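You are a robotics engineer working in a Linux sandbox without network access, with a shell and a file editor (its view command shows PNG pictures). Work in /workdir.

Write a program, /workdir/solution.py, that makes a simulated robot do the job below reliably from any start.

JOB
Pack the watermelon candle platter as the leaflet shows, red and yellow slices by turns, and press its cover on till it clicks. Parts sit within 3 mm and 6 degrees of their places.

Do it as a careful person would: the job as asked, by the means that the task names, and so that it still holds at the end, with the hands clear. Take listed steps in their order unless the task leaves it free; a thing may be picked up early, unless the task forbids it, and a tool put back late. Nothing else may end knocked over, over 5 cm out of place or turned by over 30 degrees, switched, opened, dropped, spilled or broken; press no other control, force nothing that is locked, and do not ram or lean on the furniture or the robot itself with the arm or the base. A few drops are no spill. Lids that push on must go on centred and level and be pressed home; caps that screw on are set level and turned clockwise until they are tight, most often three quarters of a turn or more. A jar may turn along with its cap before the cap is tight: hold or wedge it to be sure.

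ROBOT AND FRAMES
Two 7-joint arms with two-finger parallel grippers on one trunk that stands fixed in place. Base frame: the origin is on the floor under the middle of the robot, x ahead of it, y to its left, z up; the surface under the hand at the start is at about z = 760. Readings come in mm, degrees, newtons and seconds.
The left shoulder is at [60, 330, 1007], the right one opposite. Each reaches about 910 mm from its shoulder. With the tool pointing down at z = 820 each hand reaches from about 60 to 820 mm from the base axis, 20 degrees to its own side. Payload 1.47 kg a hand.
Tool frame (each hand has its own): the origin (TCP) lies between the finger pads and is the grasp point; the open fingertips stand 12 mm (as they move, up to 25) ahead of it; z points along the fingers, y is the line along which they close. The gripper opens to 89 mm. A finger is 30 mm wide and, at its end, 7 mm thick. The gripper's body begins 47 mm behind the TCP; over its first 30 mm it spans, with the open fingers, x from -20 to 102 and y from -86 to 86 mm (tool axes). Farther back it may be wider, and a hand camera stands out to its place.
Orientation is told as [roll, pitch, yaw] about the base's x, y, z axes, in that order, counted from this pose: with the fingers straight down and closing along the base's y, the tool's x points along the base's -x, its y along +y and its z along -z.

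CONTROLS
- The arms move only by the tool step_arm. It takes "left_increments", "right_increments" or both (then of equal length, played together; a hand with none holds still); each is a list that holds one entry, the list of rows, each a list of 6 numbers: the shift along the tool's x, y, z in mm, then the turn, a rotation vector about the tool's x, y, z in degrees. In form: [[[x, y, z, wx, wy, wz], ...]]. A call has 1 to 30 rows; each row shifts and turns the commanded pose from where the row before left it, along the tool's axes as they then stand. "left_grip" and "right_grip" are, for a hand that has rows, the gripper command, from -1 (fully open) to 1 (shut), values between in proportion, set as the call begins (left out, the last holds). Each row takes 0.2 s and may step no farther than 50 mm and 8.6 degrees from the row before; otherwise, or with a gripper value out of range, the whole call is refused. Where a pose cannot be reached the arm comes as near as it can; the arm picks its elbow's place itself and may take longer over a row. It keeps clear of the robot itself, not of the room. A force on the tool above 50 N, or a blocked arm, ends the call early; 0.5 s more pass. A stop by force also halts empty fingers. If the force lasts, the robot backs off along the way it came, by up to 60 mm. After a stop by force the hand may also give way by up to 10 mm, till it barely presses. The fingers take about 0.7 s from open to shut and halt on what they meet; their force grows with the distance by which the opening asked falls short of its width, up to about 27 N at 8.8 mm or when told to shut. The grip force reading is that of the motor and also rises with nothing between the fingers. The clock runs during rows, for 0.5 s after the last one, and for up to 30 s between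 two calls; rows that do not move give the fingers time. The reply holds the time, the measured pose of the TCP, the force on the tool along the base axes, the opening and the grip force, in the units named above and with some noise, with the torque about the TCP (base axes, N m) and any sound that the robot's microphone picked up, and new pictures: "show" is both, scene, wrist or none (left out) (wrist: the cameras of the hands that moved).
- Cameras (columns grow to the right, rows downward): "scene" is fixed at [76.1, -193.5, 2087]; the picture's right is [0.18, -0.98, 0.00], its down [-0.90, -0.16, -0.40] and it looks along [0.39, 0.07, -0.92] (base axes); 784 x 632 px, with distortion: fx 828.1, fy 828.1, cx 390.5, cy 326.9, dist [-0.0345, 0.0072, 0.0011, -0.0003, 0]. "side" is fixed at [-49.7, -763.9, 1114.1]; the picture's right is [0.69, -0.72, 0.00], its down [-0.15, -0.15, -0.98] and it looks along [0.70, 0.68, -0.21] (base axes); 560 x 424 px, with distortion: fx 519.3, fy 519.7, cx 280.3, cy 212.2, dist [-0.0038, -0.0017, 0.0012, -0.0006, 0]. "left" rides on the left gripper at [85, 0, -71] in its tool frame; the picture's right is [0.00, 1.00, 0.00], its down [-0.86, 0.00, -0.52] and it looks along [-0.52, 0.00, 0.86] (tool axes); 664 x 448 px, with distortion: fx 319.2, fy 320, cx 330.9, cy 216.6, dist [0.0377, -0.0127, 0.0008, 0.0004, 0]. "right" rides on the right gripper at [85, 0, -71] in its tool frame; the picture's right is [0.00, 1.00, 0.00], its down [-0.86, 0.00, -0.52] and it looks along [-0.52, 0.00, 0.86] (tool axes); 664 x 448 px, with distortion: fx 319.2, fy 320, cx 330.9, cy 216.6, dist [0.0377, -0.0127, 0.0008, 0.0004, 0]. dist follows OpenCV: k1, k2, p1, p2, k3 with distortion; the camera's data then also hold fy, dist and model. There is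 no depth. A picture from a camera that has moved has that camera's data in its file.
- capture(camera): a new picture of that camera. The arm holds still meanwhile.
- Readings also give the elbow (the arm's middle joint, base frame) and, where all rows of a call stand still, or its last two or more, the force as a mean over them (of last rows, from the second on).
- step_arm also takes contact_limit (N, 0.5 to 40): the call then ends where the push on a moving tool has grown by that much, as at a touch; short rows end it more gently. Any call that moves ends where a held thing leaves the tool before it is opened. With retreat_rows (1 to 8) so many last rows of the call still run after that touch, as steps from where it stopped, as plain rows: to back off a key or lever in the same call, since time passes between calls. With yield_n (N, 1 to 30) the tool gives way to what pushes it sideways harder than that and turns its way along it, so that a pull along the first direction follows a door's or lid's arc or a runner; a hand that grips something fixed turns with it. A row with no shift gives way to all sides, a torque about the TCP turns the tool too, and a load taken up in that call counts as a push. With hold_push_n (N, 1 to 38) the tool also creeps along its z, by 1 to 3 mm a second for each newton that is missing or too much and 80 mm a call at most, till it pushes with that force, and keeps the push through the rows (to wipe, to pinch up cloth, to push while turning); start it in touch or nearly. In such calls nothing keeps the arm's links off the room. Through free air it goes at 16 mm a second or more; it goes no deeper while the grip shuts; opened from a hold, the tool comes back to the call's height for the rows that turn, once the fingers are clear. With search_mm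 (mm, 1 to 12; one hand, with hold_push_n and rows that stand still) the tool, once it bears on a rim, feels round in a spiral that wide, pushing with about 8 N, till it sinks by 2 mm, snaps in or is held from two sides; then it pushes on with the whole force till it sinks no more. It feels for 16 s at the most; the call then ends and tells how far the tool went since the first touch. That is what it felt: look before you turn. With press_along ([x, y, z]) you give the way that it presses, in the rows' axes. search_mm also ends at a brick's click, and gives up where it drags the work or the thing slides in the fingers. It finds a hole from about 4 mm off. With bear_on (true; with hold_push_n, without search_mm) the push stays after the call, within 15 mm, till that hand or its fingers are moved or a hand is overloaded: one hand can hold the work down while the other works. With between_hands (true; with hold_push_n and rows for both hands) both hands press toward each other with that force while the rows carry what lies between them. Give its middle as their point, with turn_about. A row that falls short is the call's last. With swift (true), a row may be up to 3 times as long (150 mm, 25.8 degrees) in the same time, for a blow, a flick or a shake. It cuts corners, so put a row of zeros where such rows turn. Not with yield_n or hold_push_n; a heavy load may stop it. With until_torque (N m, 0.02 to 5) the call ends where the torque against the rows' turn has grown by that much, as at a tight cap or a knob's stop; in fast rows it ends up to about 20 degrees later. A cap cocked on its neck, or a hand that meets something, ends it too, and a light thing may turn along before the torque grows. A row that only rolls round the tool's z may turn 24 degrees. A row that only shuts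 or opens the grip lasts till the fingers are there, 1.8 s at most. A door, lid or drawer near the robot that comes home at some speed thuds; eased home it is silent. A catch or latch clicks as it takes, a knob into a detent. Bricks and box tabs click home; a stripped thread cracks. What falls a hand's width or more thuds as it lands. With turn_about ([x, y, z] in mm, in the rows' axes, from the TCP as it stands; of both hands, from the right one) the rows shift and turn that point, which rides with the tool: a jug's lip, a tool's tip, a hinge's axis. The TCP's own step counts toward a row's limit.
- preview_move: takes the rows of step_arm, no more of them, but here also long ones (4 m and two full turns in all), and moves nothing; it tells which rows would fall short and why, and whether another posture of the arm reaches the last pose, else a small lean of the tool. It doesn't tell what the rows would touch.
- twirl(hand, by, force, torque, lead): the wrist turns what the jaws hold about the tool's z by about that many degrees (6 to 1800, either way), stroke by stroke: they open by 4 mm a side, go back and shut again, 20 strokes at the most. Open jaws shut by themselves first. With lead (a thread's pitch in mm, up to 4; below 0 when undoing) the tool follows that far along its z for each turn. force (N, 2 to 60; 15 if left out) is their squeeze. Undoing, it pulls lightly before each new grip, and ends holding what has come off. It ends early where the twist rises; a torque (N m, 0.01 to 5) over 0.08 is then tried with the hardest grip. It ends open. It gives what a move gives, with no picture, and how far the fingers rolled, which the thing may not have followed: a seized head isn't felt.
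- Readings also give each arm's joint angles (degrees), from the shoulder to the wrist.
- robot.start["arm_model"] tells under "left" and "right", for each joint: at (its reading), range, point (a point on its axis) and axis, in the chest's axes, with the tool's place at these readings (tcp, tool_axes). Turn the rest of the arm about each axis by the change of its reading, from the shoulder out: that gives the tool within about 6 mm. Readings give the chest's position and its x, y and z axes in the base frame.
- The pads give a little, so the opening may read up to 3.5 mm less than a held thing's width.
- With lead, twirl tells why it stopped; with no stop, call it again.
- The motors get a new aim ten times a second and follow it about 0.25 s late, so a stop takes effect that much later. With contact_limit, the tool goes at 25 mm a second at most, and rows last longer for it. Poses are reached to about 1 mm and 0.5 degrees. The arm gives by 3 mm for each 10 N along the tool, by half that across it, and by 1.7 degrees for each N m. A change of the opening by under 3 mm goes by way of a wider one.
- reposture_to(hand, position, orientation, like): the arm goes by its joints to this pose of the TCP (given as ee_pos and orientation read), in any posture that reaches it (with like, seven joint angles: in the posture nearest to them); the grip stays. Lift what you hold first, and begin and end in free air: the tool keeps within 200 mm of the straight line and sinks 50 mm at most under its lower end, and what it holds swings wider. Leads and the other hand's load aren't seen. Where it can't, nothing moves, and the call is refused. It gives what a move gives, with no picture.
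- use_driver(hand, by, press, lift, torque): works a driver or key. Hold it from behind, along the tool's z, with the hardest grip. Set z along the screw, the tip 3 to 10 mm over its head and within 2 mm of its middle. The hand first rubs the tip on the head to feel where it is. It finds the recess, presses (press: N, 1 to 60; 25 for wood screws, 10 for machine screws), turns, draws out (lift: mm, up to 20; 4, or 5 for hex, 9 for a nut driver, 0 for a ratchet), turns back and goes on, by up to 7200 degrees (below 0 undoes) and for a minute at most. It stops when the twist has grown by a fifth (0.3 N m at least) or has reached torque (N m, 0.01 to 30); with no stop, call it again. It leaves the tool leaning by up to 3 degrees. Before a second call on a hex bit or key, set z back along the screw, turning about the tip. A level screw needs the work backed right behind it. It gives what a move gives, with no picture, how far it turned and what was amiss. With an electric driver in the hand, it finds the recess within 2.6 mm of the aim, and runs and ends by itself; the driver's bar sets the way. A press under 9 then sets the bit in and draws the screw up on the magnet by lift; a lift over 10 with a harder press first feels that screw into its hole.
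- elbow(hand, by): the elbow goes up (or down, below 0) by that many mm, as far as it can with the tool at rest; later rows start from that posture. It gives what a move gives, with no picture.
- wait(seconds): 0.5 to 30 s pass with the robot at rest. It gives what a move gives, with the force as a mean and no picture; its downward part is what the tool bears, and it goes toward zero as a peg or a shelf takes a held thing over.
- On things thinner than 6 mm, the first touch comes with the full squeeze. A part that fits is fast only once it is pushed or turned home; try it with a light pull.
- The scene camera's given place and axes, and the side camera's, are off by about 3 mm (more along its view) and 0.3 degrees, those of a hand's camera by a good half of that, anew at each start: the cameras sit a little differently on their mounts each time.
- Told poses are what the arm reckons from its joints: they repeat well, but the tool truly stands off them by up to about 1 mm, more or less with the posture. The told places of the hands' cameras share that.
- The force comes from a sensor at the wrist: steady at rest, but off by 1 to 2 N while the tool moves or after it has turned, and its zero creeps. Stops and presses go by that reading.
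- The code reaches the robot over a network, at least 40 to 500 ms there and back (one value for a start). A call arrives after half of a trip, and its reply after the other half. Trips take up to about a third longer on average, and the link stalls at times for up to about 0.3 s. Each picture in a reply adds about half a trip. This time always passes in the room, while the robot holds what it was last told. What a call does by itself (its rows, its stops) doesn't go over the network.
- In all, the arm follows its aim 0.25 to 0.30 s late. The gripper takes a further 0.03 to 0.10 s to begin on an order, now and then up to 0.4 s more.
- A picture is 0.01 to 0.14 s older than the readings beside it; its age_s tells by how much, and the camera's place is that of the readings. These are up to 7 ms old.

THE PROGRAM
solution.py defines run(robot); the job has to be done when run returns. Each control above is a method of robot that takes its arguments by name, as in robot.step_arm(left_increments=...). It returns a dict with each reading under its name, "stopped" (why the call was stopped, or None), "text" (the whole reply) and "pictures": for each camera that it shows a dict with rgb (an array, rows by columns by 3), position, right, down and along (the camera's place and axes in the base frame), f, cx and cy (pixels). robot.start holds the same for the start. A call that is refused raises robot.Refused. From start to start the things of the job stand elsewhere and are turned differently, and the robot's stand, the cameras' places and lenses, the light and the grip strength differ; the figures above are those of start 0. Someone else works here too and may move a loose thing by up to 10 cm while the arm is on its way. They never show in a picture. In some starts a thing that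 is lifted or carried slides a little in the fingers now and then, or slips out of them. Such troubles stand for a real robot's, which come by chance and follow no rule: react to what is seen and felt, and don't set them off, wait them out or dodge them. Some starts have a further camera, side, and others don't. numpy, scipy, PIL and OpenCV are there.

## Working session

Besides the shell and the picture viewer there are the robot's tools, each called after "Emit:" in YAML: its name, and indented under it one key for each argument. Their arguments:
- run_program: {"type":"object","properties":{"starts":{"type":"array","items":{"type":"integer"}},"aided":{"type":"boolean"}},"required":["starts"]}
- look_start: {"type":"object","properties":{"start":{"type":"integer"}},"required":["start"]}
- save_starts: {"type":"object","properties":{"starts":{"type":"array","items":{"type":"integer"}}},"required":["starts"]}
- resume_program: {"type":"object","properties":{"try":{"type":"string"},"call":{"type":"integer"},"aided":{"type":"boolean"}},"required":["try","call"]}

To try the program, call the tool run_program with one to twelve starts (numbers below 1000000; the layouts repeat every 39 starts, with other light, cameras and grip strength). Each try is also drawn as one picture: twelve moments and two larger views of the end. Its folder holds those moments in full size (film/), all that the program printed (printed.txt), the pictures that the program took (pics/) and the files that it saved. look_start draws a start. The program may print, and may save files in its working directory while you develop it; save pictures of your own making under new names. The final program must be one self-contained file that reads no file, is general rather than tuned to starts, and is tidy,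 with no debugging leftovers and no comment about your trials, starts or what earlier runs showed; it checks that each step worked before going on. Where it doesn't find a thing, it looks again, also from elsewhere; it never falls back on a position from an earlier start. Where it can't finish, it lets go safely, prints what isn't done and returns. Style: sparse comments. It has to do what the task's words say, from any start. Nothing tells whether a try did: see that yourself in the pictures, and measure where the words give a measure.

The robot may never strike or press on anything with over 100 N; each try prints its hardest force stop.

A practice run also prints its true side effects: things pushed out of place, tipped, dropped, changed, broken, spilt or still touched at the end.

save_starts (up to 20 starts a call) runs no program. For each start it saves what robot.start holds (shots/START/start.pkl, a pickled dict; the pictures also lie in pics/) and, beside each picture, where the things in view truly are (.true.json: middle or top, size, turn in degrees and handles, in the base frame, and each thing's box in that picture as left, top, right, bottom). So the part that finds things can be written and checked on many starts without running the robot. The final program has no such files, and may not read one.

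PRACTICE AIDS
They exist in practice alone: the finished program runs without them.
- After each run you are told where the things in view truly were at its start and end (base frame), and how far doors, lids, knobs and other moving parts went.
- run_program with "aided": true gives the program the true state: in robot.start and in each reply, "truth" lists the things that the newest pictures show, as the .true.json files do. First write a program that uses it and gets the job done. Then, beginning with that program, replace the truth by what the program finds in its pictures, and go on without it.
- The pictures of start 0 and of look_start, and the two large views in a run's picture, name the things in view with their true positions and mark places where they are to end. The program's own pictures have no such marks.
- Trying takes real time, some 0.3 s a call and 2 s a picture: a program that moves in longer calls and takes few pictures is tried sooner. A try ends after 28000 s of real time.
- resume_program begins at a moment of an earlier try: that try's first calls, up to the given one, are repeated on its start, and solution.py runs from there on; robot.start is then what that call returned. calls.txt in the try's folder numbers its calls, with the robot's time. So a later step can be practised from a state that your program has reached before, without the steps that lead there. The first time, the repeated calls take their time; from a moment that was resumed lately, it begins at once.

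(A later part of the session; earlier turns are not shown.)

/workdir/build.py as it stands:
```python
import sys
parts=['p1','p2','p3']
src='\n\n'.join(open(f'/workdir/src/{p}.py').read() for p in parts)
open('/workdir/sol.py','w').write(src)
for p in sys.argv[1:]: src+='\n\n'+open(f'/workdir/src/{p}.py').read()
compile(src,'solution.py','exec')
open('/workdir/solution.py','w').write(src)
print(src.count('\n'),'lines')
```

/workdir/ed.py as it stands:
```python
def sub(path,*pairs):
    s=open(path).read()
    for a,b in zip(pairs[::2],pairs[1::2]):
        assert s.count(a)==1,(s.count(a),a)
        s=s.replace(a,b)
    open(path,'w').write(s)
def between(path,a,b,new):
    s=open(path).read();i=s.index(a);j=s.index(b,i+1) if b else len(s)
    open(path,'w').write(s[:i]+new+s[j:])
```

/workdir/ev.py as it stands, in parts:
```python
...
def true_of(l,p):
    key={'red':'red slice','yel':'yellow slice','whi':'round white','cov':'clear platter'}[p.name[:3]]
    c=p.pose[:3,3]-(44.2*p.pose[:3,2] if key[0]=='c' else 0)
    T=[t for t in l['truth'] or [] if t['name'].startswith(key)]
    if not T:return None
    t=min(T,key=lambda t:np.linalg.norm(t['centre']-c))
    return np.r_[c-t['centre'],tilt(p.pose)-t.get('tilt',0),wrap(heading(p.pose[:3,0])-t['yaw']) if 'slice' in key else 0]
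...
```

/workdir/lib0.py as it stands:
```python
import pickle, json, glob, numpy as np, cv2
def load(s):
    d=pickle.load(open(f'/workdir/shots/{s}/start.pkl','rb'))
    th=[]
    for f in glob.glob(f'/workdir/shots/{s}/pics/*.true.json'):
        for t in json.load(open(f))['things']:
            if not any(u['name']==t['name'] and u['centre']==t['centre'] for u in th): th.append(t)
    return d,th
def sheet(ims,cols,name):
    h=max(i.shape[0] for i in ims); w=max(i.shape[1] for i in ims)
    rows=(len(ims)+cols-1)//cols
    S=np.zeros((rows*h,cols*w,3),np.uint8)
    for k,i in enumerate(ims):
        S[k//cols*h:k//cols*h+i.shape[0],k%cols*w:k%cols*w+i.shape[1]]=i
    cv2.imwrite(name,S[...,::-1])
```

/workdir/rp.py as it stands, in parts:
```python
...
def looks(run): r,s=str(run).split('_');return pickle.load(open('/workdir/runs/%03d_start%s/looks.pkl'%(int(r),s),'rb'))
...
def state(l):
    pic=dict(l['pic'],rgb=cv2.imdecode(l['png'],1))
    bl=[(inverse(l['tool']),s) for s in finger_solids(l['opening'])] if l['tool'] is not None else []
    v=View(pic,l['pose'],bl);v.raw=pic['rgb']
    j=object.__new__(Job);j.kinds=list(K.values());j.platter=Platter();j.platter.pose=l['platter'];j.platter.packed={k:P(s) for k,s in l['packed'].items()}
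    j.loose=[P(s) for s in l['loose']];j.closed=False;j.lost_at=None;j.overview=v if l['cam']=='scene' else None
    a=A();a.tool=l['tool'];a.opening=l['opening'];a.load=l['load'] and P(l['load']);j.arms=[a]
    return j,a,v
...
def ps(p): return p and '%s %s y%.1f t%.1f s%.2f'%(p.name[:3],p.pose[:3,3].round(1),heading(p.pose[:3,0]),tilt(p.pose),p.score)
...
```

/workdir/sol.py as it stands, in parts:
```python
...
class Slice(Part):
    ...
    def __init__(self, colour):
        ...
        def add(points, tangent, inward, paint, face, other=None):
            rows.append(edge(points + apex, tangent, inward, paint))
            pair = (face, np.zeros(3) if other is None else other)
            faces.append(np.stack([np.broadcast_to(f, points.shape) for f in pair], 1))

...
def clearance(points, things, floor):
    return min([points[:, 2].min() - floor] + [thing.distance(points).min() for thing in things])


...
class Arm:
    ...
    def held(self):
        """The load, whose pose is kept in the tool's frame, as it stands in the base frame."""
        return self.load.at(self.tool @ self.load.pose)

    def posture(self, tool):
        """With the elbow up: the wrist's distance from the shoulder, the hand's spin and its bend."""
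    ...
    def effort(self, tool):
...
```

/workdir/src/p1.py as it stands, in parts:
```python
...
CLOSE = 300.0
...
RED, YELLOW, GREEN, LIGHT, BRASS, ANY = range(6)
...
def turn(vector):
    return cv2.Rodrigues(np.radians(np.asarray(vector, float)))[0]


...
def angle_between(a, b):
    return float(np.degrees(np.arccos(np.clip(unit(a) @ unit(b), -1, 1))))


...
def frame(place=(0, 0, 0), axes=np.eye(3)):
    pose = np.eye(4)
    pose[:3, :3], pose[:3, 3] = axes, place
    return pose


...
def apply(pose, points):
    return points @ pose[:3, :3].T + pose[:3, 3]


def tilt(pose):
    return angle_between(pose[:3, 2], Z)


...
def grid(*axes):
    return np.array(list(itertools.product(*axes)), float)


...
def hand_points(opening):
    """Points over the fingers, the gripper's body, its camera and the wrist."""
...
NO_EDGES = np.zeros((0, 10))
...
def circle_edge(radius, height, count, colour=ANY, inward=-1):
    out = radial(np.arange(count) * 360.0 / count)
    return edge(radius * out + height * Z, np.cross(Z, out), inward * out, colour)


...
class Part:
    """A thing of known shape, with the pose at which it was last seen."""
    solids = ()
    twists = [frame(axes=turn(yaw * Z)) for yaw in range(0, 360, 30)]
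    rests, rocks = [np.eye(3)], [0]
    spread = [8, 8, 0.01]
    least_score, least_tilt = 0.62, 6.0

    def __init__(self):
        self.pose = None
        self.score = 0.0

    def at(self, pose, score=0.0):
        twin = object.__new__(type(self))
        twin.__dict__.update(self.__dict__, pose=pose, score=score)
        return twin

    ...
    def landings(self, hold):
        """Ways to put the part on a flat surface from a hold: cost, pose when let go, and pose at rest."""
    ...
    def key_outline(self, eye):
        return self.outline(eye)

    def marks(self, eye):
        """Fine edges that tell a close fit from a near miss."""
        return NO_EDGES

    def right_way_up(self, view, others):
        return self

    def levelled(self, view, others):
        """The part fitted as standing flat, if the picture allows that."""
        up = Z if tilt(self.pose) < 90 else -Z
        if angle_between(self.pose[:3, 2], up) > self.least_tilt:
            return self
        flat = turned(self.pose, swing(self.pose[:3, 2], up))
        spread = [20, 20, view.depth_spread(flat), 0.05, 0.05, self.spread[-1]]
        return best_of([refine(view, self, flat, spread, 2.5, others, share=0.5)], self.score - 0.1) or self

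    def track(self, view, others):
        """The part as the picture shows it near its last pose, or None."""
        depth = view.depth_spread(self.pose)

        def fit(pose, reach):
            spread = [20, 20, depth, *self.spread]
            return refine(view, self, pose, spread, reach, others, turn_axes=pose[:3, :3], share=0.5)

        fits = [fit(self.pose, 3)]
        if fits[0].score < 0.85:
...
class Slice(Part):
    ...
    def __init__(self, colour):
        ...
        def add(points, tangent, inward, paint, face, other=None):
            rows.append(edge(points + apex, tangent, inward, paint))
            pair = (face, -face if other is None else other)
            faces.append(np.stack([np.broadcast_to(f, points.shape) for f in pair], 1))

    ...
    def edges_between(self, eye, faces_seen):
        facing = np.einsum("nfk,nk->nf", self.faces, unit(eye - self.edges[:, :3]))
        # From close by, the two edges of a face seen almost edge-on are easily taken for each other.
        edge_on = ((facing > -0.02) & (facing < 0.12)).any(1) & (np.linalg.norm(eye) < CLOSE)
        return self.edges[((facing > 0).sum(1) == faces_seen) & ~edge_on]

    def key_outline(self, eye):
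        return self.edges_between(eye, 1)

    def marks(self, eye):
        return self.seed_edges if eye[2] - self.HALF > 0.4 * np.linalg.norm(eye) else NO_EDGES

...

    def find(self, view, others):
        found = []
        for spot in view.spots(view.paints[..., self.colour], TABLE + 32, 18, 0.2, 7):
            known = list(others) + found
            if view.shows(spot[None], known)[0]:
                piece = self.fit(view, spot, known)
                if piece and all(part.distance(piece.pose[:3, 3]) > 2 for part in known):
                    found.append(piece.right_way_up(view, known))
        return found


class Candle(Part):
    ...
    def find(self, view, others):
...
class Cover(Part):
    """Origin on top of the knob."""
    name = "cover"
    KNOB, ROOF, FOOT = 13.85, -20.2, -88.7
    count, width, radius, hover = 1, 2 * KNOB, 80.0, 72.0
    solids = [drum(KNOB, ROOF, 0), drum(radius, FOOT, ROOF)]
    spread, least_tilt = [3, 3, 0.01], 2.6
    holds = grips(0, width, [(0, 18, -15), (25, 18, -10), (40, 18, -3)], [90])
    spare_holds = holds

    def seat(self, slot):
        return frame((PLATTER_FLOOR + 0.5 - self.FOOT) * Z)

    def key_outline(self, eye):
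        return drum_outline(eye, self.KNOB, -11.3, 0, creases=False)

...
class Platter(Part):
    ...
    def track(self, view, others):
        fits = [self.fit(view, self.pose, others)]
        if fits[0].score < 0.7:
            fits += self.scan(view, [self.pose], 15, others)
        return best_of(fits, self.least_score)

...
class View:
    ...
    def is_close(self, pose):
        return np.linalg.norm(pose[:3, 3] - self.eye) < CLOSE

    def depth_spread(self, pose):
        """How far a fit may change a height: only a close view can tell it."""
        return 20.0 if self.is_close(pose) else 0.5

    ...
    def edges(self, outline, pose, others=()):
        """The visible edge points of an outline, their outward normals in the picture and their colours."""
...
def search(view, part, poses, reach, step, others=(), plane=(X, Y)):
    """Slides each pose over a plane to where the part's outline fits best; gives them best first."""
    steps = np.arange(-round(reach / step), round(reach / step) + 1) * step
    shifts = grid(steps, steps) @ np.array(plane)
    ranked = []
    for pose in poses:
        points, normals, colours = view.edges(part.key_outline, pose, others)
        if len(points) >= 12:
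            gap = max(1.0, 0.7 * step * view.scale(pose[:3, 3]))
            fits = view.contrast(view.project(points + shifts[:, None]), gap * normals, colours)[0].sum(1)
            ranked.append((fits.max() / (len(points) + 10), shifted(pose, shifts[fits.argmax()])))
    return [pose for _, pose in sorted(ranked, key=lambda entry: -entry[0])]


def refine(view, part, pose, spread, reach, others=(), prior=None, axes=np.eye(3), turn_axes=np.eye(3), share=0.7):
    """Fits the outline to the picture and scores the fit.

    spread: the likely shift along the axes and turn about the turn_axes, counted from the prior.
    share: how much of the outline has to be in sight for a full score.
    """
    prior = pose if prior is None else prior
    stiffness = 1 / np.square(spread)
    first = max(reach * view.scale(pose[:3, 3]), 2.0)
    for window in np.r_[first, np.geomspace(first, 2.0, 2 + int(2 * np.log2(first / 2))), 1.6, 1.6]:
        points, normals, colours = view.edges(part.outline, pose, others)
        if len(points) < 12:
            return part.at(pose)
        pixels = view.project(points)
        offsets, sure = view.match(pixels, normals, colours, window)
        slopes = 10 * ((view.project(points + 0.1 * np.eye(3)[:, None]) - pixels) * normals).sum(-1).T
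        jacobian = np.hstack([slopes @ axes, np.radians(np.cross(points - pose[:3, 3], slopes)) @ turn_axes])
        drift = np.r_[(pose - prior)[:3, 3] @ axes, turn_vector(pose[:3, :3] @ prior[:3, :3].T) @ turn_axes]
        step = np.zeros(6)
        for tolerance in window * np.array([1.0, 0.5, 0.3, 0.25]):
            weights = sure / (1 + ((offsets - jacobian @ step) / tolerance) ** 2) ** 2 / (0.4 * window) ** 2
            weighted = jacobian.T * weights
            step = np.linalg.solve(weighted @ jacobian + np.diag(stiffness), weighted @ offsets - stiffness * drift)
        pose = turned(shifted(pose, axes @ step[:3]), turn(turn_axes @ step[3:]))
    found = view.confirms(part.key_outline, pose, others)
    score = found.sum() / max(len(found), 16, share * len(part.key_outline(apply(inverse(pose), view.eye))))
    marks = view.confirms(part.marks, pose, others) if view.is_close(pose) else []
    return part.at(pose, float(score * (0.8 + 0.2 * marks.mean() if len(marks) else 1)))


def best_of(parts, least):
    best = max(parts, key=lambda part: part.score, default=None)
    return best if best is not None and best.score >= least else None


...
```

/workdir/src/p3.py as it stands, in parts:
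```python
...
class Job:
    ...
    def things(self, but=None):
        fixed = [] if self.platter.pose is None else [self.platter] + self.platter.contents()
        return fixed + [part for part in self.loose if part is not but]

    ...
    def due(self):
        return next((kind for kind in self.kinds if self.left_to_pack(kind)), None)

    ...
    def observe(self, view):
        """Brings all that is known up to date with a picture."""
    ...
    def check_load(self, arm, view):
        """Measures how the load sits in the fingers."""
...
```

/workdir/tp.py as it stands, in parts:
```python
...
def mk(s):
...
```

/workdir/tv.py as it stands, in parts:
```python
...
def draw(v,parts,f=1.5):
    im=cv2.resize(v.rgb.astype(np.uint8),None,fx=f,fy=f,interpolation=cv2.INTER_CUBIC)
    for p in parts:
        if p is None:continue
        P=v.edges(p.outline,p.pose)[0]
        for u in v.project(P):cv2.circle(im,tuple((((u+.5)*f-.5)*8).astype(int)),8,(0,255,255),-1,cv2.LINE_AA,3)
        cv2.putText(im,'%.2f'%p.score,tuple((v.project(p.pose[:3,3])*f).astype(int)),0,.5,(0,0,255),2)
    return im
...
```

View /workdir/v/a.png

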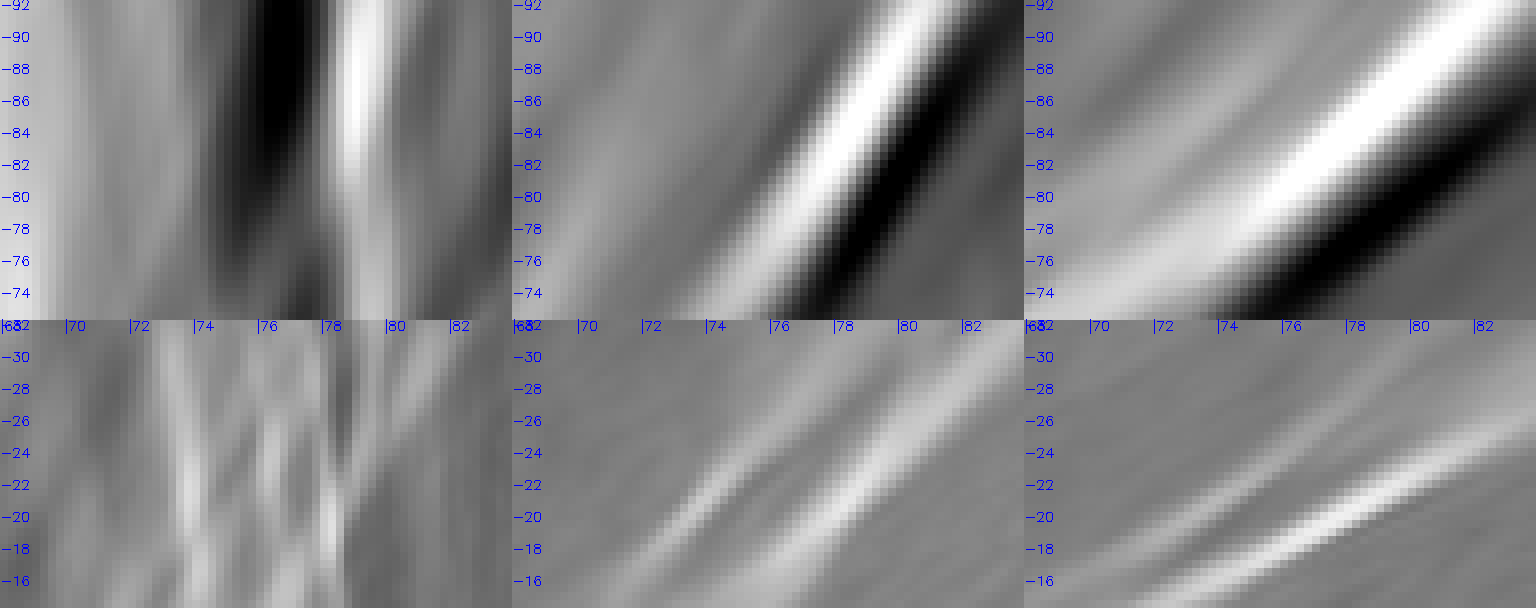

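```bash
cd /workdir && export OMP_NUM_THREADS=1 OPENBLAS_NUM_THREADS=1 && cat > e1.py <<'EOF'
from ed import *
P='src/p1.py'
sub(P,'pair = (face, -face if other is None else other)','pair = (face, np.zeros(3) if other is None else other)',
'((facing > -0.02) & (facing < 0.12)).any(1)','((abs(facing - 0.05) < 0.07) & (facing != 0)).any(1)')
between(P,'''    def marks(self, eye):
        hem =''','''    def find(self, view, others):
        tan''','''    def marks(self, eye):
        band = circle_edge(78.6, -78.7, 60, LIGHT, 1)
        return np.vstack([circle_edge(78.2, self.ROOF, 60), circle_edge(79.1, -86.8, 60, LIGHT),
                          band[band[:, :2] @ eye[:2] < 64 ** 2]])

    def outline(self, eye):
        return np.vstack([self.key_outline(eye), self.marks(eye), circle_edge(73.9, -21.5, 40, LIGHT)])

    def levelled(self, view, others):
        """Only the knob is easy to see, so the lean is found by trying the hem all round it."""
        def leaning(lean):
            return frame(apply(self.pose, -6 * Z), turn(lean)) @ frame(6 * Z)

        def fit(pose, play):
            return refine(view, self, pose, [20, 20, view.depth_spread(pose), play, play, 0.01], 2, others, share=0.5)

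        level = fit(leaning(0 * Z), 0.05)
        if not view.is_close(self.pose):
            return level
        poses = [self.pose, level.pose]
        if level.score < 0.8:
            poses += search(view, self, map(leaning, grid(range(-33, 34, 3), range(-33, 34, 3), [0])), 2, 2, others)[:3]
        return best_of([fit(pose, 4) for pose in poses], level.score + 0.04) or level

''')
sub(P,'''    spread, least_tilt = [3, 3, 0.01], 2.6
''','''    spread = [3, 3, 0.01]
    least_score, mark_weight = 0.5, 0.4
''','least_score, least_tilt = 0.62, 6.0','least_score, mark_weight = 0.6, 0.2','up) > self.least_tilt:','up) > 6:',
'''    return part.at(pose, float(score * (0.8 + 0.2 * marks.mean() if len(marks) else 1)))
''','''    return part.at(pose, float(score * (1 - part.mark_weight * (1 - marks.mean()) if len(marks) else 1)))
''',
'''    ranked = []
    for pose in poses:
        points, normals, colours = view.edges(part.key_outline, pose, others)
''','''    ranked = []

    def outline(eye):
        return np.vstack([part.key_outline(eye), part.marks(eye) if np.linalg.norm(eye) < CLOSE else NO_EDGES])

    for pose in poses:
        points, normals, colours = view.edges(outline, pose, others)
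''')
EOF
python3 e1.py; python3 build.py dev; cat > t9.py <<'EOF'
from ev import *
for r in '10_4 10_45 10_56 10_62 10_71 10_42 10_77 9_1 9_2 9_16'.split():
  o=''
  for i,l in list(enumerate(looks(r)))[-7:]:
    j,a,v=state(l)
    if j.due().name!='cover':continue
    t0=time.time()
    if a.load:j.check_load(a,v);p=a.load.at(a.held().pose,a.load.score)
    else:p=j.loose[-1].track(v,j.things(but=j.loose[-1]))
    o+=' %s%s%.2f'%('H' if a.load else '',str(true_of(l,p)[:4].round().astype(int)).replace('  ',' '),p.score) if p else ' None'
  print(r,o)
EOF
python3 t9.py
```

```text
1507 lines
10_4  [0 0 0 0]0.76 [0 1 0 0]0.80 H[-3 -2 -3 -3]0.68 H[-5 -3 -3 -3]0.65 H[-2 -2 -2 -2]0.67 H[0 0 0 0]0.84 [ 0 -1 -1 0]0.76
10_45  [ 0 1 -1 0]0.84 [ 0 1 -1 0]0.81 H[ 0 1 -1 0]0.81 H[ 0 0 -1 -1]0.83 [ 0 1 -1 0]0.76
10_56  [1 0 0 0]0.82 [1 0 0 0]0.80 H[ 1 1 -1 0]0.83 H[1 1 0 0]0.81 [ 1 0 -1 1]0.71
10_62  [ 0 -1 0 0]0.83 [-1 -1 0 0]0.79 H[ 0 0 -1 0]0.88 H[ 0 0 -1 0]0.89 [ 0 -1 -1 0]0.81
10_71  [-1 1 0 0]0.86 [-1 1 0 0]0.84 H[-1 1 -1 0]0.89 H[ 0 1 -1 0]0.87 [-1 1 -1 0]0.75
10_42  [1 0 0 0]0.77 [1 0 0 0]0.78 H[ 0 1 0 -1]0.87 H[ 1 0 -1 0]0.87 [1 1 0 0]0.82
10_77  [0 0 0 0]0.79 [0 0 0 0]0.79 H[-1 1 -1 0]0.87 H[ 0 0 -1 -1]0.86 [0 0 0 0]0.75
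9_1  [0 0 1 0]0.75 [0 0 0 0]0.81 H[0 0 0 0]0.83 H[0 1 0 0]0.84 [0 0 0 0]0.77
9_2  [0 0 1 0]0.77 [0 0 0 0]0.81 H[0 0 0 0]0.86 H[0 0 0 0]0.87 [ 0 0 -1 0]0.74
9_16  [0 1 0 0]0.82 [0 0 0 0]0.81 H[ 0 1 -1 1]0.91 H[ 0 0 -1 0]0.90 [-1 0 -1 0]0.75
```

```bash
cd /workdir && export OMP_NUM_THREADS=1 OPENBLAS_NUM_THREADS=1 && ./lg 10_69 17 19 200 '^   (loose|truth|packed)|^LOOK'; ./lg 10_69 57 62 150 '^   (loose|truth|packed)|^LOOK'; cat > t9.py <<'EOF'
from ev import *
ims=[]
for r,i,w in (('10_69',5,'r'),('10_69',16,'r'),('10_69',17,'r'),('10_37',32,'w'),('10_55',33,'w'),('10_55',34,'w')):
    l=looks(r)[i];j,a,v=state(l);j.observe(v);p=max([p for p in j.loose if p.name[0]==w],key=lambda p:tilt(p.pose));print(r,i,ps(p),p.pose[:3,2],true_of(l,p).round(1))
    ims.append(draw(v,[p],1)[:448,:664] if i!=5 else cv2.resize(draw(v,[p],2.5,(p.pose[:3,3],332))[108:-108],(664,448)))
sheet(ims,3,'v/a.png')
from tp import mk
for r,i,s in (('10_37',32,37),('10_55',34,16)):
    j,a,v=state(looks(r)[i]);j.observe(v);J=mk(s);p=[p for p in j.loose if p.name[0]=='w'][0]
    for k,h in enumerate(p.spare_holds):
      L_=[c for c,_,_ in p.landings(h)]
      if L_ and min(L_)==0:
        for arm in J.arms:
            T=max([p.pose@t@h for t in p.twists],key=lambda T:-T[2,2])
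            if -T[2,2]>.5:print(s,k,round(angle_between(h[:3,2],-Z)),arm.side,np.round(arm.posture(T)),round(arm.effort(T),1),round(clearance(apply(T,hand_points(43)),[],760),1),round(clearance(apply(T,hand_points(43)),j.things(but=p),0),1))
EOF
python3 t9.py
```

```text
  #17 step l n4 [627.0, 112.2, 830.2] [-0.2, 0.1, -174.1] F [-0.2, -0.5, -0.5] w 43.9 q [12. 54. 20.] t 45.0 
INSERT
  #19 step l n12 [638.5, 29.1, 867.9] [0.0, -0.4, -149.1] F [-0.9, -1.9, -0.5] w 34.0 q [14. 66. 51.] t 47.6 ['stopped in row 7 (left hand): the held thing left the tool; the commanded pose is now the
SETBACK the red slice slipped out of the fingers
FREE_HANDS
  #57 step r n4 [700.2, -120.1, 878.3] [0.1, 0.1, 177.1] F [-0.2, -0.1, 0.0] w 88.7 q [ 6. 70. 18.] t 126.5 
PLAN red [809.6  83.7 776.1] y148.6 t0.2 s0.79 right lean 65 open 58.0 slot None cost 23.1
  #59 step r n22 [768.3, 18.1, 813.0] [0.5, 64.8, -120.9] F [-0.2, -0.6, 0.4] w 88.7 q [  38.    3. -106.] t 132.7 
  #60 step r n6 [784.1, 41.7, 799.2] [-0.8, 64.8, -122.5] F [-0.1, -0.7, 0.3] w 58.0 q [  37.    6. -102.] t 135.1 
  #61 step r n6 [787.8, 47.6, 797.4] [0.8, 64.7, -120.9] F [-0.4, -0.3, 1.8] w 58.0 q [  36.    6. -101.] t 137.2 ["stopped in row 4 (right hand): the
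SETBACK the fingers met something beside the red slice
FREE_HANDS
  #62 step r n1 [787.7, 47.7, 797.0] [-0.5, 64.7, -122.0] F [0.6, 0.6, 2.0] w 64.1 q [  36.    7. -101.] t 138.5 
10_69 5 red [508.  222.8 786.4] y63.5 t2.2 s0.74 [-0.02 -0.03  1.  ] [-8.  -3.2  1.4  2.2 -0.5]
10_69 16 red [809.4  83.  775.1] y148.4 t0.0 s1.00 [0. 0. 1.] [ 0.4 -1.  -0.9  0.  -0.6]
10_69 17 red [809.4  82.8 775.3] y148.5 t0.0 s1.00 [-0.  0.  1.] [ 0.4 -1.2 -0.7  0.  -0.5]
10_37 32 whi [ 438.1 -338.8  778.2] y177.9 t89.1 s0.96 [-1.    0.01  0.02] [ 0.1  0.2  0.2 -0.9  0. ]
10_55 33 whi [ 321.6 -231.4  777.8] y172.6 t88.5 s0.98 [-0.99  0.16  0.03] [-1.4 -0.4 -0.2 -1.5  0. ]
10_55 34 whi [ 323.  -231.3  778.1] y173.6 t89.1 s1.00 [-0.99  0.15  0.02] [ 0.  -0.3  0.1 -0.9  0. ]
37 2 40 left [614. -68.  57.] inf -19.3 144.0
37 2 40 right [156.  -1.  77.] 2.0 -19.3 144.0
37 3 45 left [618. -75.  56.] inf -5.9 135.0
37 3 45 right [155.   0.  61.] 1.9 -5.9 135.0
37 4 62 left [639. -98.  60.] inf 8.9 124.9
37 4 62 right [186.  -1.  16.] 2.3 8.9 124.9
37 8 40 left [614. 112.  57.] inf 0.0 144.0
37 8 40 right [156. 179.  77.] inf 0.0 144.0
37 9 45 left [618. 105.  56.] inf 3.7 127.0
37 9 45 right [ 155. -180.   61.] inf 3.7 127.0
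16 2 40 left [458. -38.  48.] inf -19.2 161.7
16 2 40 right [85. -2. 50.] inf -19.2 161.7
16 3 45 left [463. -46.  44.] inf -5.8 152.6
16 3 45 right [86.  3. 43.] inf -5.8 152.6
16 4 62 left [484. -77.  36.] inf 8.9 142.9
16 4 62 right [111.  42.  19.] inf 8.9 142.9
16 8 40 left [458. 142.  48.] inf 0.0 160.6
16 8 40 right [ 85. 178.  50.] inf 0.0 160.6
16 9 45 left [463. 134.  44.] inf 3.7 142.6
16 9 45 right [  86. -177.   43.] inf 3.7 142.6
```

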